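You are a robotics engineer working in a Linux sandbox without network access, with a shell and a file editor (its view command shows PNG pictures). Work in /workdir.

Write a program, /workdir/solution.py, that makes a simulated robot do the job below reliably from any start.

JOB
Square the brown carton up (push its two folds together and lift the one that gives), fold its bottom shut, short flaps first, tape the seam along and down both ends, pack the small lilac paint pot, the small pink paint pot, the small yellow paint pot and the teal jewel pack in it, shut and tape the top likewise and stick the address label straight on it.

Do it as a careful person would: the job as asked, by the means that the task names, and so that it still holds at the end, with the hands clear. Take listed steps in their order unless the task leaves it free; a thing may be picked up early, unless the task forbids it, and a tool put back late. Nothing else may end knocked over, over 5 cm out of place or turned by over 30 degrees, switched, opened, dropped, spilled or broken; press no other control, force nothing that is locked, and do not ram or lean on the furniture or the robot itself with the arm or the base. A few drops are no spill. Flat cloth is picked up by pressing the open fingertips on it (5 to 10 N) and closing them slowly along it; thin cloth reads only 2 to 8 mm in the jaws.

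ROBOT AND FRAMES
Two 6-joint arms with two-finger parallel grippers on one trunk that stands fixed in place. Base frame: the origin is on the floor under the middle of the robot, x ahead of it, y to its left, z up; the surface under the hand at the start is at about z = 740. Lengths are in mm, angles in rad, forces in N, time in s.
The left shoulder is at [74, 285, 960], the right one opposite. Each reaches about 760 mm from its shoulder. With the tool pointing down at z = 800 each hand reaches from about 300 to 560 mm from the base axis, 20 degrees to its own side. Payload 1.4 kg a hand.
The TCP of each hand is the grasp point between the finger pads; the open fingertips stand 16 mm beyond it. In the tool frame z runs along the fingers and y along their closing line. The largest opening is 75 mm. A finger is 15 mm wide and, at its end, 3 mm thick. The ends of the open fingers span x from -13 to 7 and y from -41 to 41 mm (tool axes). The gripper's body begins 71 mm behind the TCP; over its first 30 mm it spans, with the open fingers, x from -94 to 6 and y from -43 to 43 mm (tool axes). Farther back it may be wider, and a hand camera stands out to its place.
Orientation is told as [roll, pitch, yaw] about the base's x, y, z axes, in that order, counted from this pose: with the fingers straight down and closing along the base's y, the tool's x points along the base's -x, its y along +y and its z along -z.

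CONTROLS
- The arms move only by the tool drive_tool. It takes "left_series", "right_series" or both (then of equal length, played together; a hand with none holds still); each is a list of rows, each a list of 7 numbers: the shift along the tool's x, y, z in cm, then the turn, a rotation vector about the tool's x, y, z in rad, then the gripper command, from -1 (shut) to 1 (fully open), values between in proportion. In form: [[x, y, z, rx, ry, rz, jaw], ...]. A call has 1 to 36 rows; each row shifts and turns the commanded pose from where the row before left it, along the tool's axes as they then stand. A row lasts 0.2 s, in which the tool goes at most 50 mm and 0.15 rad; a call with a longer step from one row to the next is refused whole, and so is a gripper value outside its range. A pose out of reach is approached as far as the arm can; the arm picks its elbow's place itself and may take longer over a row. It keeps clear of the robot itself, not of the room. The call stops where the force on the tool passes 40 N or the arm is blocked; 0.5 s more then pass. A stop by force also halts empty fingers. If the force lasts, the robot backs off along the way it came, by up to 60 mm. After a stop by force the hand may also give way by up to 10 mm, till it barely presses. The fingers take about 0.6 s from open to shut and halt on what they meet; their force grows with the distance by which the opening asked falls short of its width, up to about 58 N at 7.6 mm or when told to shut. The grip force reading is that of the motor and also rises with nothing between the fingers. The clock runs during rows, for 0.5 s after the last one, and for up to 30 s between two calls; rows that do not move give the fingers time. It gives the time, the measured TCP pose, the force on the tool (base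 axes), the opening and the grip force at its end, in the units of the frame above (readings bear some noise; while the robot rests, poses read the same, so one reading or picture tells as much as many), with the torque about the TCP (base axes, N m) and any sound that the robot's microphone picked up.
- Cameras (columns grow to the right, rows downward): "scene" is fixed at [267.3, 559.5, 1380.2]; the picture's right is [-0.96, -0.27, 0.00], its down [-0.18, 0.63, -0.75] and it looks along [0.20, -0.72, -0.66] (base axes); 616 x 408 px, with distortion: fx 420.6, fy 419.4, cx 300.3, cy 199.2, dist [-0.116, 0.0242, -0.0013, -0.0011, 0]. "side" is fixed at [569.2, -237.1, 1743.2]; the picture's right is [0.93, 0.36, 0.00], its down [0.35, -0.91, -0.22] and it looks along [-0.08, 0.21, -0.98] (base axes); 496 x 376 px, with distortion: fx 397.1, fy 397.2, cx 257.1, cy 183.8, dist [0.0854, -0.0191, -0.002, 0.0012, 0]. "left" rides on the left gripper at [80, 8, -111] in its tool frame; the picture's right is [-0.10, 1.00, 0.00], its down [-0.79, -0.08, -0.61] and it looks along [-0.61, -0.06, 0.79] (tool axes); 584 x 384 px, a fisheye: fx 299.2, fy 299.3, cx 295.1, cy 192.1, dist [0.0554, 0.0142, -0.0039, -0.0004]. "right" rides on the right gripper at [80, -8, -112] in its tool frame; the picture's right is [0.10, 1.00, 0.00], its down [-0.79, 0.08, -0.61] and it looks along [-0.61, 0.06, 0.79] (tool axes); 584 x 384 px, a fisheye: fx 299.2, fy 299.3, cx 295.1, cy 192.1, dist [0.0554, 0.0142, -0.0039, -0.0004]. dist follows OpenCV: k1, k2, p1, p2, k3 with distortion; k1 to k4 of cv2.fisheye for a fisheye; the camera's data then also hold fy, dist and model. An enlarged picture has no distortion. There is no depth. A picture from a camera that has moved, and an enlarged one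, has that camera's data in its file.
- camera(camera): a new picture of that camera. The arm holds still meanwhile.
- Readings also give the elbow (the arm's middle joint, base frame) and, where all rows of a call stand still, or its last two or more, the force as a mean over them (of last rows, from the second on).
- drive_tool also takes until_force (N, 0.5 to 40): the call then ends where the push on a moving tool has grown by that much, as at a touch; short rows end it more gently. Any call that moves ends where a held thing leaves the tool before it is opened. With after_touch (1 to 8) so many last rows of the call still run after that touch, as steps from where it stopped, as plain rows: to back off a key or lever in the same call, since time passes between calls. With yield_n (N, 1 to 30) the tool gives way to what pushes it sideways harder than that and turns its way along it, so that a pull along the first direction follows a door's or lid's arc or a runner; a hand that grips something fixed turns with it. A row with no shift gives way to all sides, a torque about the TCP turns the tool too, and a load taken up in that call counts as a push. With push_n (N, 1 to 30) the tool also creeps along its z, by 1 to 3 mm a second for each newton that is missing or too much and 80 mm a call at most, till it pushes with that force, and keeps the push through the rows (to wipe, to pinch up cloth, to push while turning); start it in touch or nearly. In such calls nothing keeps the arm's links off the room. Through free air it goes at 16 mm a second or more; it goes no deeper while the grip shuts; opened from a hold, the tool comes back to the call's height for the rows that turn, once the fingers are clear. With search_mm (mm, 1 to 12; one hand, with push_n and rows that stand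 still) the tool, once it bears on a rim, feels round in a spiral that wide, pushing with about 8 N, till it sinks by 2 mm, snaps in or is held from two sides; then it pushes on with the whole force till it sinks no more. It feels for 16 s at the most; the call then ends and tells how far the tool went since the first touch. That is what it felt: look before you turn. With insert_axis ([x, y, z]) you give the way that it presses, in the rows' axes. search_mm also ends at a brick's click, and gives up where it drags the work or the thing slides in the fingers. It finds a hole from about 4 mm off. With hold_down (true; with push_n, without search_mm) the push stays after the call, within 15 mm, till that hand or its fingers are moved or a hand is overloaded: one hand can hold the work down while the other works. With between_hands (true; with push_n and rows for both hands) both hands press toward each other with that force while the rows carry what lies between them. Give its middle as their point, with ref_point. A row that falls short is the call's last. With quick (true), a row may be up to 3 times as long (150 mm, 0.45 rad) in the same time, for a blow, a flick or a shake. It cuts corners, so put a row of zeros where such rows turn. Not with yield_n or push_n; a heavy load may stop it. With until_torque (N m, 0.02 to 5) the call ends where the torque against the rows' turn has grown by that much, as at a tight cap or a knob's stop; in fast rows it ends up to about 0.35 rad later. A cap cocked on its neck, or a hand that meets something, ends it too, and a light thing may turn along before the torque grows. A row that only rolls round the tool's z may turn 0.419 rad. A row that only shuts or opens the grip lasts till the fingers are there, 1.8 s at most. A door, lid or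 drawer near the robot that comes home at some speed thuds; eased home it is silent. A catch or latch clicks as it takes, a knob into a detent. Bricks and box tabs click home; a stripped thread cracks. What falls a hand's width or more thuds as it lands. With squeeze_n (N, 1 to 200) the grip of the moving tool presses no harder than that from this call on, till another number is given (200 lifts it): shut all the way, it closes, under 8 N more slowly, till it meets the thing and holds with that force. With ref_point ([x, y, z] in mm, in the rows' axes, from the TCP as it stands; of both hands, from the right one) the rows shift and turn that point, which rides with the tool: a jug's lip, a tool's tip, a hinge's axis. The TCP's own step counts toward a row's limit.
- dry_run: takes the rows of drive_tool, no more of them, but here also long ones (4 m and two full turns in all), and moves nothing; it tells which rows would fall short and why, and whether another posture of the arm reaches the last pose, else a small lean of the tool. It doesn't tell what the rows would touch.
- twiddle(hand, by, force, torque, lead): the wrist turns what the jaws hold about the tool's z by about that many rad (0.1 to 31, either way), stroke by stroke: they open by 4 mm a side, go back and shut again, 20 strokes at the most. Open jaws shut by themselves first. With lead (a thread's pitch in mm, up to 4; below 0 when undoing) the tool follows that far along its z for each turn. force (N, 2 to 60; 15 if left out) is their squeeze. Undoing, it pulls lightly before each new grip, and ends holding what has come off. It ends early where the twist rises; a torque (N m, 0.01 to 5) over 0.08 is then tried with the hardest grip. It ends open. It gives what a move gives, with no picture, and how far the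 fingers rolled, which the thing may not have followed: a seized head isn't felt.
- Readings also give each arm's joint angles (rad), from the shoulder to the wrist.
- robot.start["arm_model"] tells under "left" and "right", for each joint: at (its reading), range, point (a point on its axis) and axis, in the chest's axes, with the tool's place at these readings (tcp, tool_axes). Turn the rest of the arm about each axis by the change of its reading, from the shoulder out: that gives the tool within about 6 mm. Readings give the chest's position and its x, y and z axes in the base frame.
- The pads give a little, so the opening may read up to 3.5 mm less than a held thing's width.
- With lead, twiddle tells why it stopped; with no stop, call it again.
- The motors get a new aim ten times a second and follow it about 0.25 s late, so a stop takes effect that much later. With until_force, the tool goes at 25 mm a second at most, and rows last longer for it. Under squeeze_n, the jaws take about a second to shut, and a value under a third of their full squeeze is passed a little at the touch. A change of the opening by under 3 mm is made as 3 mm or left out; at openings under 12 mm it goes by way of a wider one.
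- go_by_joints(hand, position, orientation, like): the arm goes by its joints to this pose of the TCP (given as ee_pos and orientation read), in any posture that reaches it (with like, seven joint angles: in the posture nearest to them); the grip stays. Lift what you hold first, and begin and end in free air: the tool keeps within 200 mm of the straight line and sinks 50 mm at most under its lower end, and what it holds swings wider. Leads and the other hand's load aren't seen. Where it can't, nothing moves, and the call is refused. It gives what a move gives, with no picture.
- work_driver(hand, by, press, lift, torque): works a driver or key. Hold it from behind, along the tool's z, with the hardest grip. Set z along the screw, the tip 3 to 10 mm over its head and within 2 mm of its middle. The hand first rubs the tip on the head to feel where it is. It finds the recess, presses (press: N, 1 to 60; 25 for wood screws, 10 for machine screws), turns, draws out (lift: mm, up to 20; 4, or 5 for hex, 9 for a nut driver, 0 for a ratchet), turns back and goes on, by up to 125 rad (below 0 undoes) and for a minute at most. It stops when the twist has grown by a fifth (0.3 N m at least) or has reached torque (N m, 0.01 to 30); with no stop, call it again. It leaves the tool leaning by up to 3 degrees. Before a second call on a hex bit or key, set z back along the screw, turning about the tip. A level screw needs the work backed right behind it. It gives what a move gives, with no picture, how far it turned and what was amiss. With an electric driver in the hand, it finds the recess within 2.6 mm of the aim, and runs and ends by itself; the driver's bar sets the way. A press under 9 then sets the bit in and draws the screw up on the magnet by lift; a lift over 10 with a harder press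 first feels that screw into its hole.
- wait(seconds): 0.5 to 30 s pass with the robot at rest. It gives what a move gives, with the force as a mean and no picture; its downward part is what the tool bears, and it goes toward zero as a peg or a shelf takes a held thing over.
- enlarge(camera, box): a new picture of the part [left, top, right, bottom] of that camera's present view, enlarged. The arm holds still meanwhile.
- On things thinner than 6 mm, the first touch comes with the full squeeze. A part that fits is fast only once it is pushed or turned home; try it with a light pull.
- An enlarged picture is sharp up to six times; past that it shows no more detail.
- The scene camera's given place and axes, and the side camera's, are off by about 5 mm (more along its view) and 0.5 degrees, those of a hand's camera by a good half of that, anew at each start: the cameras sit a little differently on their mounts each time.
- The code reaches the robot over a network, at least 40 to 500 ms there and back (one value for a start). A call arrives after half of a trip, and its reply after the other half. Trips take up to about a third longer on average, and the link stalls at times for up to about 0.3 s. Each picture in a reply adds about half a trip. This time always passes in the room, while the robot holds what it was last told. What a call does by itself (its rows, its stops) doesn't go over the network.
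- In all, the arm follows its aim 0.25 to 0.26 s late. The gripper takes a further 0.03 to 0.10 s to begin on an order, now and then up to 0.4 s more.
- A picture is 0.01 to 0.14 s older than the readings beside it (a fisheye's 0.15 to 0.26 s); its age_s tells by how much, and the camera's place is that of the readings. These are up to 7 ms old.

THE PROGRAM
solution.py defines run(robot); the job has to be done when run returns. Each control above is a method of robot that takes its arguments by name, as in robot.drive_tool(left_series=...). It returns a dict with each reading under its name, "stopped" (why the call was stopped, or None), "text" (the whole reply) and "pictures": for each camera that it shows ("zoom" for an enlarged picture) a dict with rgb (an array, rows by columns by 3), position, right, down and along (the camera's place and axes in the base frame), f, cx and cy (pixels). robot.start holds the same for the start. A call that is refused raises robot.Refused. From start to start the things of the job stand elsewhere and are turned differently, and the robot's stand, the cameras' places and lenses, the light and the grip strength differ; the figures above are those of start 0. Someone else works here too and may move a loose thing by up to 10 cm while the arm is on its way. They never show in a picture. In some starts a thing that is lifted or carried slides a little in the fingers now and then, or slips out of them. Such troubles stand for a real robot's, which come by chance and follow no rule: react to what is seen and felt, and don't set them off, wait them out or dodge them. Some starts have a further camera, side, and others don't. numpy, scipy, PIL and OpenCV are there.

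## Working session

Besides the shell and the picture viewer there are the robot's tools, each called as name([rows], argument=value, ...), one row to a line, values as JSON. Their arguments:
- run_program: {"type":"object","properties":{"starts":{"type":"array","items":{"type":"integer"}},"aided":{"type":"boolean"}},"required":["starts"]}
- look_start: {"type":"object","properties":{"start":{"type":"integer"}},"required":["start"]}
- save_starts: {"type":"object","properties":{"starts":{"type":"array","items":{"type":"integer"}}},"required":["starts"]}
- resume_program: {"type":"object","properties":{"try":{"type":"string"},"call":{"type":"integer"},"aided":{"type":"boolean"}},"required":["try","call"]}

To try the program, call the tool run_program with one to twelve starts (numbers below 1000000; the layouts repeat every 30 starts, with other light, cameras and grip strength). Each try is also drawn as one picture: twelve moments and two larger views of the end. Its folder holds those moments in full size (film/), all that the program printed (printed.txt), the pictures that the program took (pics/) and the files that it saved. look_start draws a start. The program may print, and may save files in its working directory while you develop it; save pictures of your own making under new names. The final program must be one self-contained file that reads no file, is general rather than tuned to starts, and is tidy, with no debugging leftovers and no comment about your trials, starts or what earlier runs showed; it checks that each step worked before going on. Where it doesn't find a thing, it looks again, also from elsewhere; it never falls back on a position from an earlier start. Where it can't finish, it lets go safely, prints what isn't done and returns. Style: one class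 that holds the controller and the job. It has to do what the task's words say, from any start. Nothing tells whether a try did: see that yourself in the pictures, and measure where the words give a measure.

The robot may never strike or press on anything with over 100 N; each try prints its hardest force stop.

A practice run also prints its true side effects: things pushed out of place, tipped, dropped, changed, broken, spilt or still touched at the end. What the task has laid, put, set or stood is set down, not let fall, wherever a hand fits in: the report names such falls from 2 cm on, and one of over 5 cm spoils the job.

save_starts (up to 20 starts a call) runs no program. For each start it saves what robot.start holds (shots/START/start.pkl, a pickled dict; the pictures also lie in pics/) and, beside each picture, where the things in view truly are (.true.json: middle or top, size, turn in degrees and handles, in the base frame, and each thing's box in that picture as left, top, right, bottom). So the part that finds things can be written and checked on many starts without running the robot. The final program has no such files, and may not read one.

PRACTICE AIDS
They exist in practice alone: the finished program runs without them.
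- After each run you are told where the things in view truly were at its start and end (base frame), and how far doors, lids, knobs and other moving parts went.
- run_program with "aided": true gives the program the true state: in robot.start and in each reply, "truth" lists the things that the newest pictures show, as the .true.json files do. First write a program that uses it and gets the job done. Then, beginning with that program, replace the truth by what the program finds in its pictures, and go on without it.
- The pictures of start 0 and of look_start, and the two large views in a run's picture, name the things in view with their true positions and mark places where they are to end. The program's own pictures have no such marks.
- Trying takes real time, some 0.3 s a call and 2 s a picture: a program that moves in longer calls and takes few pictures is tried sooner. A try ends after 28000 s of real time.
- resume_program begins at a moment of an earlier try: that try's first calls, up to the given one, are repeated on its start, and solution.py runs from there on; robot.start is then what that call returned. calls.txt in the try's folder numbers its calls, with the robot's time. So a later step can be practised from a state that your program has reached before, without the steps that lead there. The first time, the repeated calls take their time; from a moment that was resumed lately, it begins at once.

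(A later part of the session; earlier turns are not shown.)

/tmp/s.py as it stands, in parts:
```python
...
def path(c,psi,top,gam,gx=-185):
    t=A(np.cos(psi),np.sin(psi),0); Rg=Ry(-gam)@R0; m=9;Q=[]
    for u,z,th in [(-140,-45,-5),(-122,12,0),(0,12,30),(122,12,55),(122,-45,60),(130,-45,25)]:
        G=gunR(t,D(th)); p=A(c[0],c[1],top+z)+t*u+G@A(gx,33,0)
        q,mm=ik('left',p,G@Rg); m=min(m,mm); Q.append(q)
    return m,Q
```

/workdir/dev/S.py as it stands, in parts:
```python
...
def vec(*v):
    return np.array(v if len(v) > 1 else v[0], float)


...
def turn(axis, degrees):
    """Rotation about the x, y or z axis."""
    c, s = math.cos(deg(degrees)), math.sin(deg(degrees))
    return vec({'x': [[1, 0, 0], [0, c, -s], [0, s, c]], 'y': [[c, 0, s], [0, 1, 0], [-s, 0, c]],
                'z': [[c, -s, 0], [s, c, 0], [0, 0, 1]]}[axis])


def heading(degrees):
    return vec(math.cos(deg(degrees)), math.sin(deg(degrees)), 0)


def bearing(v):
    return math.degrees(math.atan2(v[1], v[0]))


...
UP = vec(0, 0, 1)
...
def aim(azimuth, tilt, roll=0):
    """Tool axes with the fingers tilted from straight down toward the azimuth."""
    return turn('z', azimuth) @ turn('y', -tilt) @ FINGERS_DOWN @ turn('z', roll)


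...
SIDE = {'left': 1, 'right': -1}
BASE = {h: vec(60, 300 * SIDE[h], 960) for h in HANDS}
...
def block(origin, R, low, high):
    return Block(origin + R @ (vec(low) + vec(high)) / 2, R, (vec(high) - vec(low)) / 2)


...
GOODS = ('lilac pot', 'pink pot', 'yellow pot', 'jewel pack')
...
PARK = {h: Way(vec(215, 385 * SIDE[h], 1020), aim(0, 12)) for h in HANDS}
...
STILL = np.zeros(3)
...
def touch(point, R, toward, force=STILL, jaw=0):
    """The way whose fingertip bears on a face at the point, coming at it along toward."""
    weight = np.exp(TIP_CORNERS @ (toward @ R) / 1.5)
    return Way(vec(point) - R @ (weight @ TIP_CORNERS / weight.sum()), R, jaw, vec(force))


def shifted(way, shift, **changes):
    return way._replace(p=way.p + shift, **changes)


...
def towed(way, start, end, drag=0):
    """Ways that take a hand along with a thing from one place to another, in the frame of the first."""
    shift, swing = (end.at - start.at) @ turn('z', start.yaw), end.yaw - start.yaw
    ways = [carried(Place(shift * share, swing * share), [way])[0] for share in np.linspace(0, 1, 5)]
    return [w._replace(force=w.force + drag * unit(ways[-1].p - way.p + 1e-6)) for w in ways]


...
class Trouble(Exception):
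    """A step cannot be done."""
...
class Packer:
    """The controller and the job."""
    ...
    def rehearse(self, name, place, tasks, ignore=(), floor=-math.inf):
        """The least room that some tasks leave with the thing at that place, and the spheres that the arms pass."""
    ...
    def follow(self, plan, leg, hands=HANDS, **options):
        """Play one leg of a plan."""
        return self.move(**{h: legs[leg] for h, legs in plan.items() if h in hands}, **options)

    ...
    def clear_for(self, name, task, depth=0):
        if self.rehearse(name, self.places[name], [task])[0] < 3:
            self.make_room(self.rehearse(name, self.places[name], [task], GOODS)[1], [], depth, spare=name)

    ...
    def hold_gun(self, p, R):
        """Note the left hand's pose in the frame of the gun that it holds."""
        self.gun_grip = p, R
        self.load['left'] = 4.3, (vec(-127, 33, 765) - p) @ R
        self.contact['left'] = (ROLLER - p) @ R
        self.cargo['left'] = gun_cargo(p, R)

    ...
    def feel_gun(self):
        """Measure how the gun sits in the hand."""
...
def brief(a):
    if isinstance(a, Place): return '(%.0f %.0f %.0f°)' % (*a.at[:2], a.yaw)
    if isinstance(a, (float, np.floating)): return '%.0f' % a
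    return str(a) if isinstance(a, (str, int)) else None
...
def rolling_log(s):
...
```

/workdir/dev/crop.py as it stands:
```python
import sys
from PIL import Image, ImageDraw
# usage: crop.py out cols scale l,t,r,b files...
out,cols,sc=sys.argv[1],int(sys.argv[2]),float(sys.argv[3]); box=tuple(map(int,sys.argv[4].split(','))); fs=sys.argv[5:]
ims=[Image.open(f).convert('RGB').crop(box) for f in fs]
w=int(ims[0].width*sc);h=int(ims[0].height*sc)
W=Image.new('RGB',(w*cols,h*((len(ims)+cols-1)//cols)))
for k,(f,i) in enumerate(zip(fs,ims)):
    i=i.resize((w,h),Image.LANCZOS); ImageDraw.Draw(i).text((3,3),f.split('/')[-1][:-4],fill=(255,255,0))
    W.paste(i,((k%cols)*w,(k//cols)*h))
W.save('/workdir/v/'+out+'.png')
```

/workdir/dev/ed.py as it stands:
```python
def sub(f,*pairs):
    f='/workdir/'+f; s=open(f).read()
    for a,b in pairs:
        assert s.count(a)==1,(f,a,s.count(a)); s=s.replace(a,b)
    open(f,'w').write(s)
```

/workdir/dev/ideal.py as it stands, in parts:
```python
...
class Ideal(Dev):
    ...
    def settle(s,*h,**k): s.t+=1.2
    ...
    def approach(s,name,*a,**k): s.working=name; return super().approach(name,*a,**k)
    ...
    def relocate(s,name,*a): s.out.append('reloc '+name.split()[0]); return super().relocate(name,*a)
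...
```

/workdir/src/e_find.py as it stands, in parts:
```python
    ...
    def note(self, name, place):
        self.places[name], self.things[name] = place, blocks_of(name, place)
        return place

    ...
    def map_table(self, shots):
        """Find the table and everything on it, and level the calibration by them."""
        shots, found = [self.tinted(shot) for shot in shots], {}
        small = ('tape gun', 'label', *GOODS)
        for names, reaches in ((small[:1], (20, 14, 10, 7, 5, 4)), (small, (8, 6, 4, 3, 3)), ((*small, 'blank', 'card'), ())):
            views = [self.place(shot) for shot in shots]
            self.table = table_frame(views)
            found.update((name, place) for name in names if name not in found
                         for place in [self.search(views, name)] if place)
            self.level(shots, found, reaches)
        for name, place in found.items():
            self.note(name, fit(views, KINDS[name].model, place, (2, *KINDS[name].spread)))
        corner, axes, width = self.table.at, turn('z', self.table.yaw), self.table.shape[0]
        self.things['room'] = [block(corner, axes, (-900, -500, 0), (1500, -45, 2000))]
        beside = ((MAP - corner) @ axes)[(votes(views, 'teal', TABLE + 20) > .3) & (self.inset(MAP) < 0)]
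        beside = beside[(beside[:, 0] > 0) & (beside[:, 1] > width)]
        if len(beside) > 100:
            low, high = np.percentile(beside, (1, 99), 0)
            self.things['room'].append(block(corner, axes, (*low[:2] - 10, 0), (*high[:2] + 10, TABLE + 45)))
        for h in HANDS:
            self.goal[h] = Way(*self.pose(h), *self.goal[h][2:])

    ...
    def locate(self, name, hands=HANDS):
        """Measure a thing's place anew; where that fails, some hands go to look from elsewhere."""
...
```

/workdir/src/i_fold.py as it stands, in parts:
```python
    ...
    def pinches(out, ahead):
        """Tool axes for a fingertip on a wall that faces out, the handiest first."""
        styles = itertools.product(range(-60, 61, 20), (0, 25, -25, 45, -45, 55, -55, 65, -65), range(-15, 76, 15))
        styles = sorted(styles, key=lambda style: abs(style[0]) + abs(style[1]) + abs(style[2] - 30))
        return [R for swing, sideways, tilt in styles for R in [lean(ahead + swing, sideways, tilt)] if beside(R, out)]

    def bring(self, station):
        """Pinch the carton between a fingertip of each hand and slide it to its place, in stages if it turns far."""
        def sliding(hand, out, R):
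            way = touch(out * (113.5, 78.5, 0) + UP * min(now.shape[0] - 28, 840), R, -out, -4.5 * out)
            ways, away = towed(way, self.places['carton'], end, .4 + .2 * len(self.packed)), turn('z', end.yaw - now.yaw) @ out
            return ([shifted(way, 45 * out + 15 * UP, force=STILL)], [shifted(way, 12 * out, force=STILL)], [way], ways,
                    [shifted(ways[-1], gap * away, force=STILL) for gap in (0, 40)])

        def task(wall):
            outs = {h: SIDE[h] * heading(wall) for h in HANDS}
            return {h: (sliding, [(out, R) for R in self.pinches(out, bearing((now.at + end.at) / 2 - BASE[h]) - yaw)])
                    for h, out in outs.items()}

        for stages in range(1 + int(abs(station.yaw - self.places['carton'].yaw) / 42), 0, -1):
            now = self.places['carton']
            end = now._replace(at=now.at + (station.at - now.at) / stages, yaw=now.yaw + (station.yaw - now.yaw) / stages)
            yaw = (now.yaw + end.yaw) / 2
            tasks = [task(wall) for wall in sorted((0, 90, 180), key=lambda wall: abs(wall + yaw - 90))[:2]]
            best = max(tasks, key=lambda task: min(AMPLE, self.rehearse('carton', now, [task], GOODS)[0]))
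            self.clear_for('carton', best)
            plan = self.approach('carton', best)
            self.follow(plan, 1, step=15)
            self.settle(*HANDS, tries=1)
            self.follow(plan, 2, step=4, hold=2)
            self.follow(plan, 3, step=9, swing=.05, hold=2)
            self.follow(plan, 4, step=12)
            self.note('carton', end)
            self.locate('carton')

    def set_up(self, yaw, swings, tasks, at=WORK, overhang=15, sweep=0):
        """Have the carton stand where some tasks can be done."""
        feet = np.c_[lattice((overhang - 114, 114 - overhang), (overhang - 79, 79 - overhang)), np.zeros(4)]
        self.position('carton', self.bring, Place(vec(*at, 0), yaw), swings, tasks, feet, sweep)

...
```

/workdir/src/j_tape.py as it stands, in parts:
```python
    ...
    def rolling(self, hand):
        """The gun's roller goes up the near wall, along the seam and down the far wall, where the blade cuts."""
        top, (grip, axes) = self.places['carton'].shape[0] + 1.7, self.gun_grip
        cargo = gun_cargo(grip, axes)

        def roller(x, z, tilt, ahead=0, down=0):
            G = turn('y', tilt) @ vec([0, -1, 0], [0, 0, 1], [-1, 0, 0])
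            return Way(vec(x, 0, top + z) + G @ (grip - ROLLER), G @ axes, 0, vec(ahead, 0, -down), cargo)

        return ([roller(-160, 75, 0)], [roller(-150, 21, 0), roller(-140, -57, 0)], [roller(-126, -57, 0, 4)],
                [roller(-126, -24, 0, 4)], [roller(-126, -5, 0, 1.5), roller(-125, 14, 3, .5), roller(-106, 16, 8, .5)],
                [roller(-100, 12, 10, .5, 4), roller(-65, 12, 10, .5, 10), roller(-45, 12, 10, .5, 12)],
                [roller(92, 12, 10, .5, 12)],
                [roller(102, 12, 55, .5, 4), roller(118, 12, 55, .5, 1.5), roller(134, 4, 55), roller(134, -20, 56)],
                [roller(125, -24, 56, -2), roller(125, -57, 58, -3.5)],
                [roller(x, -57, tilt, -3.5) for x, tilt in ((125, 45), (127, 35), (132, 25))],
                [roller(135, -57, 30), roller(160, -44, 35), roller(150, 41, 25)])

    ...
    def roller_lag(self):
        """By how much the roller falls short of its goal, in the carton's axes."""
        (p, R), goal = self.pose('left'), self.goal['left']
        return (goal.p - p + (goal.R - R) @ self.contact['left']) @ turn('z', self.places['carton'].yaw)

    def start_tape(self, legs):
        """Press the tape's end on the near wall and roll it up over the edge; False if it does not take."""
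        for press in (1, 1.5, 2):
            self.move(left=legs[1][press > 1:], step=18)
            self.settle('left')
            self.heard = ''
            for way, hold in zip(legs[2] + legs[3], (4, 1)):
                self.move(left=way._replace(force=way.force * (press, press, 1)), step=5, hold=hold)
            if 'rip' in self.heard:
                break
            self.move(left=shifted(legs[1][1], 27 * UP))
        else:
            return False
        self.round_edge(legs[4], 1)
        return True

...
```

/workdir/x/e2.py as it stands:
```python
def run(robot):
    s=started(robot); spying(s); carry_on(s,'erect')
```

View /workdir/v/a.png

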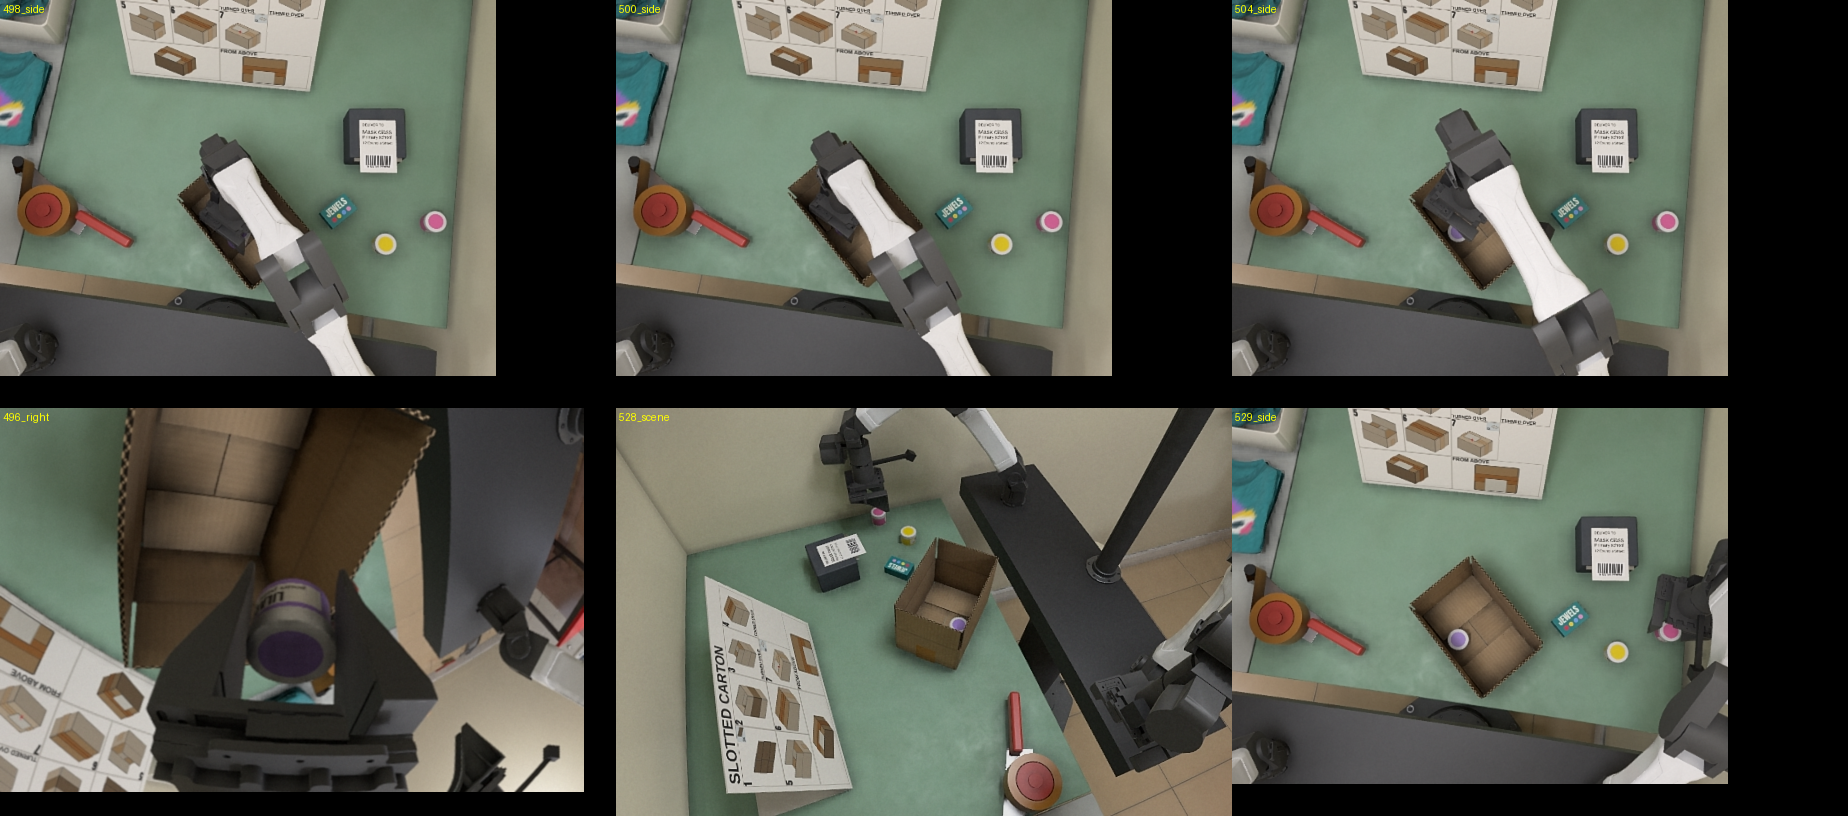

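```bash
cd /workdir
cat dev/ideal.py src/h_erect.py src/l_label.py
```

```text
"""python3 ../dev/ideal.py [layouts] [-v] : the whole job with an ideal robot; reports reach and clearance problems"""
from see1 import *
import see1, io
def _fit(views,model,place,spread,reach=None):
    f=sys._getframe(1).f_code.co_name
    return place._replace(match=0 if f=='peel' else 1-.01*(len(place.shape)==6 and (place.shape[2]==5)+(place.shape[4]==5))-(len(place.shape)==2 and place.shape[0]!=0)*.1)
import S as SS
SS.fit=_fit
class Ideal(Dev):
    verbose=None; t=0
    def call(s,control,**k):
        s.t+=k.get('seconds',.3); s.reply=dict(s.reply,t=s.t); return s.reply
    def pose(s,h): return s.goal[h][:2]
    def width(s,h): return s.goal[h].jaw or (21.8 if h=='left' else 43)
    def look(s,n): return make_view(n,s.robot.start['pictures'][n])
    def track(s,v,name): return s.places[name]._replace(doubt=None)
    def settle(s,*h,**k): s.t+=1.2
    def save(s,name=''): pass
    def play(s,plans,**k):
        st=[f.name for f in traceback.extract_stack() if f.filename.endswith('S.py') and f.name not in('move','g','_follow','follow','swing_to','attempt')]
        leg=[f.frame.f_locals['leg'] for f in __import__('inspect').stack(0) if f.function=='_follow']
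        free='travel' in st or 'convey' in st; worst={}
        for steps in zip(*plans.values()):
            for h,(c,w,b) in zip(plans,steps): s.command[h],s.goal[h],s.bias[h]=c,w,b
            for h,(c,w,b) in zip(plans,steps):
                q,m=s.solve(h,w); names=['table','chest','shoulder','arm']+[n for n,bs in s.things.items() for _ in bs]; g=s.gaps(h,q,Way(),() if free else ('table',))
                qc=inverse(h,*c)[0]; cb=body(chain(h,qc),w.jaw); o=HANDS[h=='left']; ob=body(chain(o,inverse(o,*s.command[o])[0]),s.goal[o].jaw)
                for n,v in list(zip(names,g))+[('margin',100*m+2),('cmdchest',clearance(cb,CHEST).min()+8),('cmdarm',(spatial.distance.cdist(cb[:,:3],ob[:,:3])-cb[:,3:]-ob[:,3]).min())]:
                    if v<0 and (free or n not in (s.working,'blank','carton') and not(n=='table' and s.cargo[h] is not None)) and v<worst.get((h,n),0): worst[h,n]=v
        worst={k:v for k,v in worst.items() if v<-3 or k[1] in('margin','cmdarm','cmdchest')}
        if worst: s.out.append(f'  ! {"/".join(st[-2:])} {leg} '+' '.join(f'{h[0]}:{n}{v:.0f}' for (h,n),v in worst.items()))
        s.t+=.2*len(next(iter(plans.values())))+.8; s.heard+='rip snap'; s.reply=dict(s.reply,t=s.t)
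    def approach(s,name,*a,**k): s.working=name; return super().approach(name,*a,**k)
    def choose_station(s,name,*a,**k):
        t=time.process_time(); r=Packer.choose_station(s,name,*a,**k); f=[x.name for x in traceback.extract_stack() if x.name not in('g','position','set_up','choose_station')][-1]
        if r[0] is not s.places[name] or r[1]<8 or time.process_time()-t>4: s.out.append(f'{f} {brief(r[0])} {r[1]:.0f}'+('' if r[0] is not s.places[name] else ' stay')+(f' cpu{time.process_time()-t:.0f}' if time.process_time()-t>4 else ''))
        return r
    def relocate(s,name,*a): s.out.append('reloc '+name.split()[0]); return super().relocate(name,*a)
STEPS=[('erect',),('close_bottom',),('flip',),('pack',),('close_top',),('stick_label',),('return_gun',)]
def setup(n):
    s,_=mapped(n,Ideal); s.out=[]; s.working=None; s.packed={}; s.heard=''; s.gun_grip=HANDLE,aim(180,0); s.gun_home=s.places['tape gun']
    for h in HANDS: s.goal[h]=PARK[h]._replace(jaw=OPEN,force=STILL); s.command[h]=PARK[h][:2]
    s.close_bottom=lambda:s.close(s.turning(),50); s.close_top=lambda:s.close(s.labelling())
    return s
def job(n):
    s=setup(n); t0=time.process_time()
    for step in STEPS:
        try: getattr(s,step[0])(*step[1:])
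        except Exception as e:
            s.out.append(f'FAILED {step[0]} {e!r} '+str([(f.name,f.lineno) for f in traceback.extract_tb(e.__traceback__) if f.name!='g'][-4:])); break
    return f'== {n}: sim {s.t:.0f} cpu {time.process_time()-t0:.0f}: '+'; '.join(k for k,_ in itertools.groupby(s.out)).replace(';   !','\n   !')
if __name__=='__main__':
    ns=[int(a) for a in sys.argv[1:] if a.isdigit()] or LAYS
    for r in pmap(job,ns): print(r)
    # ------------------------------------------------------------ from the flat blank to a standing carton

    def slide_blank(self, station):
        """Press a fingertip of each hand on the blank and draw it to its place."""
        def sliding(hand, x, azimuth, tilt):
            way = touch((x, 15, 750), aim(azimuth, tilt), -UP)
            ways = towed(way._replace(force=-4 * UP), self.places['blank'], station, 2.5)
            return ([shifted(way, 60 * UP)], [shifted(way, 14 * UP)], [way._replace(force=-4 * UP)], ways,
                    [shifted(ways[-1], 10 * UP, force=STILL), shifted(ways[-1], 60 * UP, force=STILL)])

        place, task = self.places['blank'], {}
        for h, xs in zip(HANDS, ((60, 20), (-190, -150))):
            ahead = bearing((place.at + station.at) / 2 - BASE[h]) - (place.yaw + station.yaw) / 2 + 15 * SIDE[h]
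            task[h] = sliding, [(x, ahead + d, tilt) for tilt in (15, 30, 45, 58) for x in xs for d in (0, -25, 25)]
        plan = self.approach('blank', task)
        self.follow(plan, 1, hold=1)
        self.follow(plan, 2, step=6, hold=1)
        self.follow(plan, 3, step=10, swing=.05, hold=1)
        self.follow(plan, 4, step=15)
        self.note('blank', station)
        self.inspect('blank')

    @staticmethod
    def far_fold(opening):
        """The fold that rises as the blank opens, and the push toward the other fold that keeps it rising."""
        fold = vec(SLACK - LENGTH / 2, 0, TABLE + BOARD) + WIDTH * heading(180 - opening)[[0, 2, 1]]
        return fold, unit(vec(SLACK + LENGTH / 2, 0, TABLE) - fold) * np.interp(opening, (8, 15, 25, 35, 50, 108), (22, 18, 13, 9, 6.5, 5))

    def stopping(self, openings, azimuth, tilt):
        """The left fingertip, leaning away on the table, stops the lower layer at the near fold."""
        def stop(opening, push):
            R = lean(azimuth, -np.interp(opening, (50, 108), (32, 50)), tilt)
            return touch((SLACK + LENGTH / 2 + 5, 0, TABLE + 1.5), R, -UP, (-push, 0, -2 - .07 * push))

        way, last = (stop(a, 0)._replace(force=STILL) for a in (2, openings[-1]))
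        return ([shifted(way, vec(8, 0, 60))], [shifted(way, vec(1, 0, 14))], [stop(2, 0), stop(2, 0), stop(2, 4)],
                [stop(a, self.far_fold(a)[1][0]) for a in openings],
                [last, shifted(last, vec(12, 0, 20)), shifted(last, vec(50, 0, 65))])

    def breaking(self, hand, azimuth, tilt):
        """The shut right fingers overhang the far fold, lift it and push till the layers part."""
        def wedge(opening, push):
            R = lean(azimuth, -6 - .1 * opening, tilt)
            return Way(self.far_fold(opening)[0] + BOARD * UP - R @ vec(1.5, 5.5, 4), R, 0, vec(push))

        rising = (9, 10, 15, 25, 35, 50, 65)
        if hand == 'left':
            legs = self.stopping((2, *rising), azimuth, tilt)
            first = legs[3][0]
            legs[3][:2] = [first._replace(force=first.force * share) for share in (.4, self.effort)]
            return legs
        way = wedge(2, STILL)
        return ([shifted(way, vec(-22, 0, 60))], [shifted(way, vec(-20, 0, 14))],
                [shifted(way, vec(-18, 0, 1)), wedge(2, (1, 0, -1)), wedge(2, (5, 0, -1))],
                [wedge(9, self.far_fold(9)[1] * .4)] + [wedge(a, self.far_fold(a)[1] * (self.effort if a == 9 else 1)) for a in rising],
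                [wedge(48, (2, 0, -1)), wedge(36, STILL), shifted(wedge(30, STILL), vec(-20, 0, 15)), shifted(wedge(30, STILL), vec(-30, 0, 60))])

    def squaring(self, hand, azimuth, tilt):
        """The open right fingers straddle the far fold and take it over, beyond square."""
        R, now = lean(azimuth, 22, tilt), self.places['blank'].shape[0]

        def cradle(opening, force=STILL):
            fold = self.far_fold(opening)[0] + BOARD * UP
            return touch(fold + vec(-BOARD + 19 / math.tan(deg(max(opening, 90))), 0, -19) + 25 * R[:, 1], R, -UP, force, 50)

        now = now if now > 12 else 25
        openings = np.linspace(now + 6, 108, 7)
        if hand == 'left':
            return self.stopping(openings, azimuth, tilt)
        way, square = cradle(now), cradle(90)
        return ([shifted(way, vec(-24, 0, 60))], [shifted(way, vec(-22, 0, 20))],
                [shifted(way, vec(-20, 0, 3)), cradle(now, (1, 0, -1)), cradle(now, (4, 0, -1))],
                [cradle(a, self.far_fold(a)[1] - 2 * UP) for a in openings], [cradle(108, (1, 0, -11))] * 3,
                [cradle(a, (1.5, 0, -push)) for a, push in ((118, 10), (126, 9), (131, 8))],
                [cradle(a, (0, 0, -2)) for a in (122, 108, 95)] + [shifted(square, vec(x, 0, z)) for x, z in ((-10, 6), (-45, 12), (-75, 50))])

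    def open_blank(self, task, expected):
        """Push the blank's folds together; returns the angle at which it stays."""
        plan = self.approach('blank', task)
        self.follow(plan, 1, step=15)
        self.settle(*HANDS)
        self.follow(plan, 2, step=5, hold=1)
        self.follow(plan, 3, step=6)
        self.follow(plan, 4, step=12)
        if len(plan['right']) > 5:
            self.note('blank', self.places['blank']._replace(shape=(108,)))
            self.stand_by('left')
            self.follow(plan, 5, ['right'], step=6)
            for _ in range(2):
                self.call('wait', seconds=30)
            self.follow(plan, 6, ['right'], step=8)
        self.note('blank', self.places['blank']._replace(shape=(expected,)))
        return self.inspect('blank').shape[0]

    def tipping(self, hand, azimuth, tilt):
        """Pinched near its bottom flaps and lifted, the tube swings down onto its top flaps."""
        side, opening = SIDE[hand], max(self.places['blank'].shape[0], 80)
        R, inward = lean(azimuth, -42 * side, tilt), vec(-side, 0, 0)

        def pinch(y, z, gap=0, force=5):
            return touch((side * (113.5 + gap) - 25 / math.tan(deg(opening)), y, z), R, inward, force * inward)

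        rising = (37, 800), (37, 840), (37, 880), (37, 900), (15, 903), (-10, 904), (-35, 901)
        return ([pinch(37, 860, 55, 0)], [pinch(37, 772, 22, 0), pinch(37, 768, 12, 0)], [pinch(37, 768)],
                [pinch(*point) for point in rising], [pinch(-35, 901, 0, 0), pinch(-35, 905, 45, 0)])

    def tip_up(self, task):
        plan = self.approach('blank', task)
        self.follow(plan, 1, step=15)
        self.settle(*HANDS)
        self.follow(plan, 2, step=4, hold=2)
        self.follow(plan, 3, step=9, hold=2)
        self.follow(plan, 4, step=12)
        lying = self.forget('blank')
        self.note('carton', Place(lying.at + turn('z', lying.yaw) @ vec(-2, -85, 0), lying.yaw,
                                  (RIM['bottom'], 180 - lying.shape[0], 0, 0, 0, 0)))
        self.inspect('carton')

    def erect(self):
        """Square the blank up and stand it on its top flaps."""
        stops = [(-90 + d, tilt) for tilt in (5, 20, 30) for d in (0, -20, 20)]
        breaking = {'left': (self.breaking, stops), 'right': (self.breaking, [(-90, tilt) for tilt in (12, 22, 32, 42)])}
        squaring = {'left': (self.squaring, stops), 'right': (self.squaring, [(-90, tilt) for tilt in (15, 25, 35, 45, 5)])}
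        tipping = {h: (self.tipping, [(-90 + d, tilt) for tilt in (20, 30, 40, 5) for d in (0, -15, 15)]) for h in HANDS}
        ideal = Place(vec(*WORK, 0) + vec(0, 10 + 2 * self.table.yaw, 0), 95 + self.table.yaw / 2)
        feet = np.c_[np.vstack([lattice((-95, 95), (-105, 105)), [(-170, 0)]]), np.zeros(5)]
        self.effort = 1.1
        self.position('blank', self.slide_blank, ideal, range(-24, 25, 8), [breaking, squaring, tipping], feet)
        for _ in range(7):
            opening = self.places['blank'].shape[0]
            if opening > 76:
                return self.tip_up(tipping)
            if self.open_blank(*((breaking, 25) if opening < 13 else (squaring, 85))) < 13:
                self.effort = min(self.effort + .15, 1.4)
        raise Trouble('the carton does not square up')
    # ------------------------------------------------------------ the label

    @staticmethod
    def peeling(hand, azimuth, tilt):
        """The fingers, one over the other, take the end that stands off the feeder and draw the label up."""
        def tips(x, z, jaw):
            return tip_at(vec(x - 41, 0, 815 + z), aim(azimuth, tilt, -90), jaw=jaw)

        return ([tips(-45, 15, 30)], [tips(-26, 0, 30)], [tips(0, 0, 30)],
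                [tips(x, z, 0) for x, z in ((3, 20), (8, 45), (14, 75), (14, 125))])

    def sticking(self, hand, azimuth, tilt):
        """The label's free end touches the top first; a left fingertip wipes it down toward the right fingers."""
        def held(x, z, jaw=0):
            return tip_at(vec(x, -32, RIM['top'] + 1.7 + z), aim(azimuth, tilt, -90), jaw=jaw)

        def wiper(x, z=0, force=0):
            return tip_at(vec(x, -32, RIM['top'] + 3.7 + z), aim(azimuth, tilt), -force * UP)

        if hand == 'left':
            return [wiper(40, 150)], [wiper(40, 40), wiper(40, 8), wiper(40, 0, 6), wiper(5, 0, 6)], [wiper(-45, 0, 6)], [wiper(-45), wiper(-45, 60)]
        return ([held(-10, 125)], [held(-10, 72), held(-22, 52), held(-33, 28), held(-40, 6)],
                [held(-40, 12, 14)] * 4 + [held(-75, 16, 14), held(-120, 50, 14)])

    def labelling(self, azimuth=0):
        return {'left': (self.sticking, [(swing, tilt) for swing in (-90, -115, -70) for tilt in (65, 50, 35)]),
                'right': (self.sticking, [(azimuth, 55)])}

    def peel(self):
        """Take the label off its feeder; returns the hand's azimuth, counted from the label's length."""
        task = {'right': (self.peeling, [(azimuth, tilt) for azimuth in (0, -12, 12, -24, 24) for tilt in (65, 55, 75)])}
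        self.clear_for('label', task)
        for _ in range(3):
            plan, place = self.approach('label', task), self.places['label']
            self.follow(plan, 1, step=8)
            self.settle('right')
            self.follow(plan, 2, step=6)
            self.settle('right')
            self.grip('right', 0, squeeze_n=200)
            azimuth = wrap(bearing(self.pose('right')[1][:, 2]) - place.yaw)
            self.follow(plan, 3, step=5, hold=4)
            if fit([self.look(name) for name in self.fixed], KINDS['label'].model, place, (1, 1)).match < .3:
                self.cargo['right'] = np.vstack([beads(4, (x, 0, 16), (x, y, z)) for x in (-38, 38) for y, z in ((0, 115), (-80, 75))])
                return azimuth
        raise Trouble('the label does not come off its feeder')

    def stick_label(self):
        self.set_up(25, range(-24, 25, 6), [self.labelling()])
        task = self.labelling(self.peel())
        plan = self.approach('carton', {'right': task['right']})
        plan['left'] = self.styled('left', self.places['carton'], *task['left'], ('carton', *HANDS))[0]
        self.settle('right')
        self.follow(plan, 1, ['right'], step=5, hold=1)
        self.cargo['right'] = None
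        self.travel(left=plan['left'][0][0])
        self.follow(plan, 1, ['left'], step=7, hold=1)
        self.follow(plan, 2, ['right'], step=5)
        self.follow(plan, 2, ['left'], step=6, hold=2)
        self.follow(plan, 3, ['left'], step=12)
        carton = self.inspect('carton')
        wanted = Place(carton.at + turn('z', carton.yaw) @ vec(0, -32, RIM['top'] + 2 - 815.5), carton.yaw)
        stuck = fit(self.pictures_of(self.middle('carton')), KINDS['label'].model, wanted, (12, 6))
        if stuck.match < .3 or abs(stuck.yaw - carton.yaw) > 10:
            raise Trouble('the label does not lie straight on the carton')
```

```bash
cd /workdir; python3 - <<'E'
import sys; sys.path.insert(0,'dev')
from ed import sub
sub('src/e_find.py',("(1500, -45, 2000)","(1500, 2, 2000)"))
sub('src/j_tape.py',("roller(125, -57, 58, -3.5)],","roller(125, -75, 58, -3.5)],"),
("[roller(x, -57, tilt, -3.5) for","[roller(x, -75, tilt, -3.5) for"),
("[roller(135, -57, 30), roller(160, -44, 35), roller(150, 41, 25)]","[roller(137, -72, 30), roller(160, -55, 35), roller(150, 41, 25)]"))
s=open('src/i_fold.py').read()
a=s.index("    def bring(self, station):"); b=s.index("    def set_up(")
s=s[:a]+'''    def sliding(self, hand, end, out, R):
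        now = self.places['carton']
        way = touch(out * (113.5, 78.5, 0) + UP * min(now.shape[0] - 28, 840), R, -out, -4.5 * out)
        ways, away = towed(way, now, end, .4 + .2 * len(self.packed)), turn('z', end.yaw - now.yaw) @ out
        return ([shifted(way, 45 * out + 15 * UP, force=STILL)], [shifted(way, 12 * out, force=STILL)], [way], ways,
                [shifted(ways[-1], gap * away, force=STILL) for gap in (0, 40)])

    def stage(self, station):
        """How far toward a place the carton can be slid with one pinch, and the task of doing so."""
        now, best, least = self.places['carton'], None, -15
        for share in vec(1, .8, .65, .5, .35, .2) * min(1, 52 / abs(station.yaw - now.yaw + 1e-6)):
            end = now._replace(at=now.at + (station.at - now.at) * share, yaw=now.yaw + (station.yaw - now.yaw) * share)
            yaw = (now.yaw + end.yaw) / 2
            for wall in sorted((0, 90, 180), key=lambda wall: abs(wall + yaw - 90))[:2]:
                task = {h: (self.sliding, [(end, out, R) for R in self.pinches(out, bearing((now.at + end.at) / 2 - BASE[h]) - yaw)])
                        for h in HANDS for out in [SIDE[h] * heading(wall)]}
                value = self.rehearse('carton', now, [task], GOODS, least + 3)[0]
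                if value > least + 3:
                    best, least = (share, end, task), value
                if least > 6:
                    return best
        if best is None:
            raise Trouble('the hands cannot get at the carton')
        return best

    def bring(self, station):
        """Pinch the carton between a fingertip of each hand and slide it to its place, in stages if need be."""
        for _ in range(5):
            share, end, task = self.stage(station)
            self.clear_for('carton', task)
            plan = self.approach('carton', task)
            self.follow(plan, 1, step=15)
            self.settle(*HANDS, tries=1)
            self.follow(plan, 2, step=4, hold=2)
            self.follow(plan, 3, step=9, swing=.05, hold=2)
            self.follow(plan, 4, step=12)
            self.note('carton', end)
            self.locate('carton')
            if share == 1:
                return

'''+s[b:]
open('src/i_fold.py','w').write(s)
E
./build.sh x/e2.py; cd v; export OMP_NUM_THREADS=1 OPENBLAS_NUM_THREADS=1; python3 - <<'E'
import sys; sys.path.insert(0,'../dev')
from ed import sub
sub('../dev/ideal.py',("    for h in HANDS: s.goal[h]=PARK","    s.things['room'][0]=block(s.table.at,turn('z',s.table.yaw),(-900,-500,0),(1500,2,2000))\n    for h in HANDS: s.goal[h]=PARK"),
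("    def relocate(s","    def stage(s,st):\n        r=Packer.stage(s,st); s.out.append('%.1f'%r[0]) if r[0]<1 else 0; return r\n    def roller_lag(s): return STILL\n    def relocate(s"))
E
time python3 ../dev/ideal.py | sed 's/approach\///g; s/start_tape/st/g' | cut -c1-420
```

```text
== 0: sim 406 cpu 12: erect (400 30 103°) 14 cpu7; reloc lilac; reloc yellow; fold_shorts (400 20 90°) 14; fold_longs (400 20 25°) 14; fetch_gun (408 464 70°) 14; FAILED close_bottom AttributeError("'Ideal' object has no attribute 'fresh'") [('close', 1941), ('tape', 1928), ('tape_seam', 1892), ('_feel', 2265)]
== 1: sim 379 cpu 14: erect (400 -19 87°) 13 cpu9; reloc pink; fold_shorts (400 20 90°) 14; fold_longs (400 20 25°) 14; fetch_gun (408 415 70°) 14; FAILED close_bottom AttributeError("'Ideal' object has no attribute 'fresh'") [('close', 1941), ('tape', 1928), ('tape_seam', 1892), ('_feel', 2265)]
== 2: sim 377 cpu 18: erect (400 -68 111°) 10 cpu10; reloc yellow
   ! travel [] l:blank-6
   ! stand_by/travel [] l:blank-6; fold_shorts (400 20 90°) 14; fold_longs (375 -5 25°) 14; fetch_gun (358 365 70°) 10
   ! position/swing_gun [] l:room-11; FAILED close_bottom Trouble("a pose is out of the left arm's reach") [('travel', 880), ('swing_to', 808), ('move', 2127), ('move', 760)]
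== 3: sim 379 cpu 15: erect (425 -19 95°) 12 cpu10; reloc pink; fold_shorts (400 20 90°) 14; fold_longs (400 20 25°) 14; fetch_gun (408 415 70°) 14; FAILED close_bottom AttributeError("'Ideal' object has no attribute 'fresh'") [('close', 1941), ('tape', 1928), ('tape_seam', 1892), ('_feel', 2265)]
== 4: sim 377 cpu 10: erect (400 120 118°) 9; reloc pink; fold_shorts (425 45 90°) 14; fold_longs (425 45 31°) 14; fetch_gun (360 528 85°) 14; FAILED close_bottom AttributeError("'Ideal' object has no attribute 'fresh'") [('close', 1941), ('tape', 1928), ('tape_seam', 1892), ('_feel', 2265)]
== 5: sim 408 cpu 13: erect (425 31 95°) 13 cpu7; reloc yellow; reloc pink; fold_shorts (400 20 90°) 14; fold_longs (400 20 25°) 14; fetch_gun (408 465 70°) 14
   ! position/swing_gun [] l:room-14; FAILED close_bottom AttributeError("'Ideal' object has no attribute 'fresh'") [('close', 1941), ('tape', 1928), ('tape_seam', 1892), ('_feel', 2265)]
== 6: sim 396 cpu 9: erect (375 120 110°) 7; reloc jewel; erect (425 120 118°) 14
   ! stand_by/travel [] l:blank-5; fold_shorts (425 45 90°) 14; fold_longs (425 45 31°) 14; fetch_gun (360 528 85°) 14; FAILED close_bottom AttributeError("'Ideal' object has no attribute 'fresh'") [('close', 1941), ('tape', 1928), ('tape_seam', 1892), ('_feel', 2265)]
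== 7: sim 352 cpu 6: erect (375 56 95°) 14; fold_shorts (400 20 90°) 14; fold_longs (400 20 25°) 14
   ! close/fold_longs [4] l:cmdarm-0 r:cmdarm-0; fetch_gun (408 414 70°) 14; FAILED close_bottom AttributeError("'Ideal' object has no attribute 'fresh'") [('close', 1941), ('tape', 1928), ('tape_seam', 1892), ('_feel', 2265)]
== 8: sim 380 cpu 14: erect (400 5 103°) 12 cpu8; reloc lilac
   ! stand_by/travel [] l:blank-7; fold_shorts (400 20 90°) 14; fold_longs (400 20 25°) 14; fetch_gun (408 464 70°) 14
   ! position/swing_gun [] l:room-15; FAILED close_bottom AttributeError("'Ideal' object has no attribute 'fresh'") [('close', 1941), ('tape', 1928), ('tape_seam', 1892), ('_feel', 2265)]
== 9: sim 357 cpu 13: erect (350 -20 87°) 12 cpu8; reloc jewel; fold_longs (400 20 25°) 14; fetch_gun (408 414 78°) 14
   ! position/swing_gun [] l:room-5
   ! position/swing_gun [] l:room-13; FAILED close_bottom AttributeError("'Ideal' object has no attribute 'fresh'") [('close', 1941), ('tape', 1928), ('tape_seam', 1892), ('_feel', 2265)]
== 10: sim 356 cpu 10: erect (450 56 119°) 8; erect (450 56 119°) 8 stay
   ! travel [] l:blank-4
   ! stand_by/travel [] l:blank-6; fold_shorts (400 20 90°) 14; fold_longs (425 20 25°) 14; fetch_gun (433 414 70°) 14; FAILED close_bottom AttributeError("'Ideal' object has no attribute 'fresh'") [('close', 1941), ('tape', 1928), ('tape_seam', 1892), ('_feel', 2265)]
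== 11: sim 362 cpu 14: erect (350 -21 103°) 10 cpu9; reloc lilac; fold_longs (400 20 25°) 14; fetch_gun (409 413 70°) 14
   ! position/swing_gun [] l:room-4
   ! position/swing_gun [] l:room-21; FAILED close_bottom AttributeError("'Ideal' object has no attribute 'fresh'") [('close', 1941), ('tape', 1928), ('tape_seam', 1892), ('_feel', 2265)]
== 12: sim 393 cpu 12: erect (325 144 93°) -7 cpu5; reloc pink
   ! position/slide_blank [2] r:table-4
   ! position/slide_blank [3] r:table-4; erect (400 120 93°) 14
   ! stand_by/travel [] l:blank-5; fold_shorts (400 45 95°) 14; fold_longs (400 45 31°) 14; fetch_gun (360 528 85°) 14; FAILED close_bottom AttributeError("'Ideal' object has no attribute 'fresh'") [('close', 1941), ('tape', 1928), ('tape_seam', 1892), ('_feel', 2265)]
== 13: sim 378 cpu 7: erect (400 5 95°) 14; reloc lilac; fold_shorts (400 20 90°) 14; fold_longs (400 20 25°) 14; fetch_gun (408 464 70°) 14; FAILED close_bottom AttributeError("'Ideal' object has no attribute 'fresh'") [('close', 1941), ('tape', 1928), ('tape_seam', 1892), ('_feel', 2265)]
== 15: sim 311 cpu 5: erect (450 244 109°) 14; reloc yellow; reloc lilac; reloc jewel; reloc lilac; reloc jewel; FAILED close_bottom Trouble('there is no room on the table to work on the carton') [('set_up', 1632), ('position', 1437), ('choose_station', 35), ('choose_station', 1270)]
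== 24: sim 328 cpu 5: fold_shorts (400 20 90°) 14; fold_longs (400 20 25°) 14; fetch_gun (408 465 70°) 14
   ! position/swing_gun [] l:room-3; FAILED close_bottom AttributeError("'Ideal' object has no attribute 'fresh'") [('close', 1941), ('tape', 1928), ('tape_seam', 1892), ('_feel', 2265)]Traceback (most recent call last):
  File "<stdin>", line 3, in <module>
  File "/workdir/v/../dev/ed.py", line 2, in sub
    f='/workdir/'+f; s=open(f).read()
                       ~~~~^^^
FileNotFoundError: [Errno 2] No such file or directory: '/workdir/../dev/ideal.py'

real	1m36.024s
user	2m57.175s
sys	0m0.430s
```

```bash
cd /workdir; python3 - <<'E'
import sys; sys.path.insert(0,'dev')
from ed import sub
sub('dev/ideal.py',("    for h in HANDS: s.goal[h]=PARK","    s.things['room'][0]=block(s.table.at,turn('z',s.table.yaw),(-900,-500,0),(1500,2,2000))\n    for h in HANDS: s.goal[h]=PARK"),
("    def relocate(s","    def stage(s,st):\n        r=Packer.stage(s,st); s.out.append('%.1f'%r[0]) if r[0]<1 else 0; return r\n    def roller_lag(s): return STILL\n    def feel_gun(s): s.hold_gun(vec(-199,33.7,759.5),turn('y',-2.5)@aim(180,0))\n    def relocate(s"),
("s.out.append(f'{f} {brief(r[0])} {r[1]:.0f}'","s.out.append(f'{f[-5:]}{brief(r[0])}{r[1]:.0f}'"),
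("""f'  ! {"/".join(st[-2:])} {leg} '""","""f' !{[n for n in st if n not in ("travel","approach","position")][-1]}{leg or ""} '"""),
("if v<-3 or k[1]","if v<(-8 if k[1]=='blank' else -3) or k[1]"))
E
cd v; export OMP_NUM_THREADS=1 OPENBLAS_NUM_THREADS=1; time python3 ../dev/ideal.py > ideal.txt; sed 's/: sim.*fetch_gun//; s/cpu [0-9]*: .*h_gun/../' ideal.txt | python3 -c "
import sys,re
for l in sys.stdin:
    l=re.sub(r'erect.*?h_gun','..',l,count=1); print(l[:900].rstrip())"
```

```text
== 0: sim 1078 ..(408 464 70°)14;  !tape_seam r:carton-6; pack(380 -40 50°)13; horts(400 20 90°)14; longs(475 -5 31°)6 cpu5; 0.6; longs(475 -5 31°)6 stay; tape(425 20 25°)13;  !tape_seam r:carton-6
== 1: sim 1049 ..(408 415 70°)14;  !tape_seam r:carton-5; pack(380 -40 50°)14; horts(400 20 90°)14; longs(450 -30 31°)4 cpu5; 0.7; longs(450 -30 31°)4 stay; tape(425 20 31°)14;  !tape_seam r:carton-16;  !tape_seam[5] l:arm-5;  !tape_seam[3] r:arm-4;  !stick_label[2] r:cmdarm-6
== 2: sim 377 ..(358 365 70°)10;  !swing_gun l:room-11; FAILED close_bottom Trouble("a pose is out of the left arm's reach") [('travel', 880), ('swing_to', 808), ('move', 2127), ('move', 760)]
== 3: sim 1057 ..(408 415 70°)14; pack(355 -40 50°)14; horts(400 20 90°)14; longs(450 -55 25°)7 cpu4; 0.6; longs(450 -55 25°)7 stay;  !fold_longs[4] l:cmdarm-0 r:cmdarm-0; tape(425 20 31°)8;  !tape_seam r:carton-12;  !stick_label[1] l:cmdarm-9 l:arm-3;  !stick_label[2] r:arm-6 r:cmdarm-8
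== 4: sim 661 ..(360 528 85°)14;  !tape_seam r:carton-19;  !tape_seam[5] l:arm-8;  !tape_seam[3] r:arm-8; pack(380 35 30°)14; reloc lilac; reloc jewel;  !take[2] r:table-6;  !grip r:table-6; FAILED pack Trouble("a pose is out of the right arm's reach") [('put_in', 2021), ('convey', 1421), ('move', 2127), ('move', 760)]
== 5: sim 1134 ..(408 465 70°)14;  !swing_gun l:room-14;  !tape_seam r:carton-4; pack(355 -40 50°)14; reloc jewel;  !take[2] r:chest-4 r:cmdchest-3;  !grip r:chest-4 r:cmdchest-3; horts(400 20 90°)14; longs(450 -30 31°)4 cpu5; 0.7; 0.8; longs(450 -30 31°)4 stay; tape(425 20 25°)7 cpu4; tape(425 20 25°)7 stay;  !tape_seam r:carton-16;  !swing_gun l:room-14
== 6: sim 1144 ..(360 528 85°)14;  !tape_seam r:carton-18;  !tape_seam[5] l:arm-7;  !tape_seam[3] r:arm-6; pack(380 35 30°)14; reloc pink; reloc yellow; horts(425 45 90°)14; 0.4; longs(500 45 37°)8; 0.6; longs(500 45 37°)8 stay; tape(425 45 25°)14;  !tape_seam r:carton-7;  !peel r:carton-6
== 7: sim 1079 ..(408 414 70°)14;  !tape_seam r:carton-4; pack(355 -40 50°)14; reloc pink; reloc yellow; horts(400 20 90°)14; longs(450 -5 25°)4 cpu4; 0.6; longs(450 -5 25°)4 stay; tape(425 20 31°)10;  !tape_seam r:carton-15
== 8: sim 1100 ..(408 464 70°)14;  !swing_gun l:room-15;  !tape_seam r:carton-8; pack(380 -40 40°)14; reloc yellow; reloc jewel; horts(400 20 90°)14; longs(500 45 37°)7 cpu5; 0.6; longs(500 45 37°)7 stay; tape(425 20 25°)12;  !tape_seam r:carton-19;  !tape_seam[5] l:arm-6;  !tape_seam[3] r:arm-4;  !swing_gun l:room-15
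== 9: sim 1028 ..(408 414 78°)14;  !swing_gun l:room-5;  !swing_gun l:room-13;  !tape_seam r:carton-4; pack(380 -40 50°)13; horts(400 -5 90°)14; longs(475 -5 31°)6 cpu5; 0.7; longs(475 -5 31°)6 stay; tape(425 20 25°)12;  !tape_seam r:carton-4;  !swing_gun l:room-13
== 10: sim 1040 ..(433 414 70°)14;  !tape_seam r:carton-13; pack(405 -65 40°)14; horts(400 20 90°)14; 0.8;  !bring r:carton-4;  !fold_shorts[3] l:cmdarm-1 r:cmdarm-1; longs(475 -5 31°)5; 0.6; longs(475 -5 31°)5 stay; tape(425 20 25°)10;  !tape_seam r:carton-13
== 11: sim 1032 ..(409 413 70°)14;  !swing_gun l:room-4;  !swing_gun l:room-21;  !tape_seam r:carton-19;  !tape_seam[5] l:arm-7;  !tape_seam[3] r:arm-6; pack(380 -40 50°)14; horts(400 20 90°)14; longs(450 -5 31°)6 cpu5; 0.6; longs(450 -5 31°)6 stay; tape(425 20 31°)14;  !tape_seam r:carton-21;  !tape_seam[5] l:arm-10;  !tape_seam[3] r:arm-7;  !swing_gun l:room-21
== 12: sim 635 ..(360 528 85°)14;  !tape_seam r:carton-15;  !tape_seam[5] l:arm-5;  !tape_seam[3] r:arm-4; pack(380 35 30°)14; reloc lilac; FAILED pack Trouble("a pose is out of the right arm's reach") [('put_in', 2021), ('convey', 1421), ('move', 2127), ('move', 760)]
== 13: sim 1077 ..(408 464 70°)14;  !tape_seam r:carton-5; pack(355 -40 50°)14; reloc pink; horts(400 20 90°)14; longs(475 -5 31°)6 cpu5; 0.6; longs(475 -5 31°)6 stay; tape(425 20 25°)8; tape(425 20 25°)8 stay;  !tape_seam r:carton-16
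== 15: sim 315 cpu 5: erect(450 244 109°)14; reloc yellow;  !watch r:room-11; reloc lilac; reloc jewel;  !slide_blank[3] r:yellow pot-7; reloc yellow; reloc jewel; FAILED close_bottom Trouble('there is no room on the table to work on the carton') [('set_up', 1632), ('position', 1437), ('choose_station', 35), ('choose_station', 1270)]
== 24: sim 1020 ..(408 465 70°)14;  !swing_gun l:room-3;  !tape_seam r:carton-5; pack(380 -40 40°)14; reloc yellow; horts(400 20 90°)14; longs(475 -5 31°)7 cpu4; 0.7; longs(475 -5 31°)7 stay; tape(425 20 25°)12;  !tape_seam r:carton-16;  !swing_gun l:room-3
real	3m23.706s
user	6m20.968s
sys	0m0.473s
```

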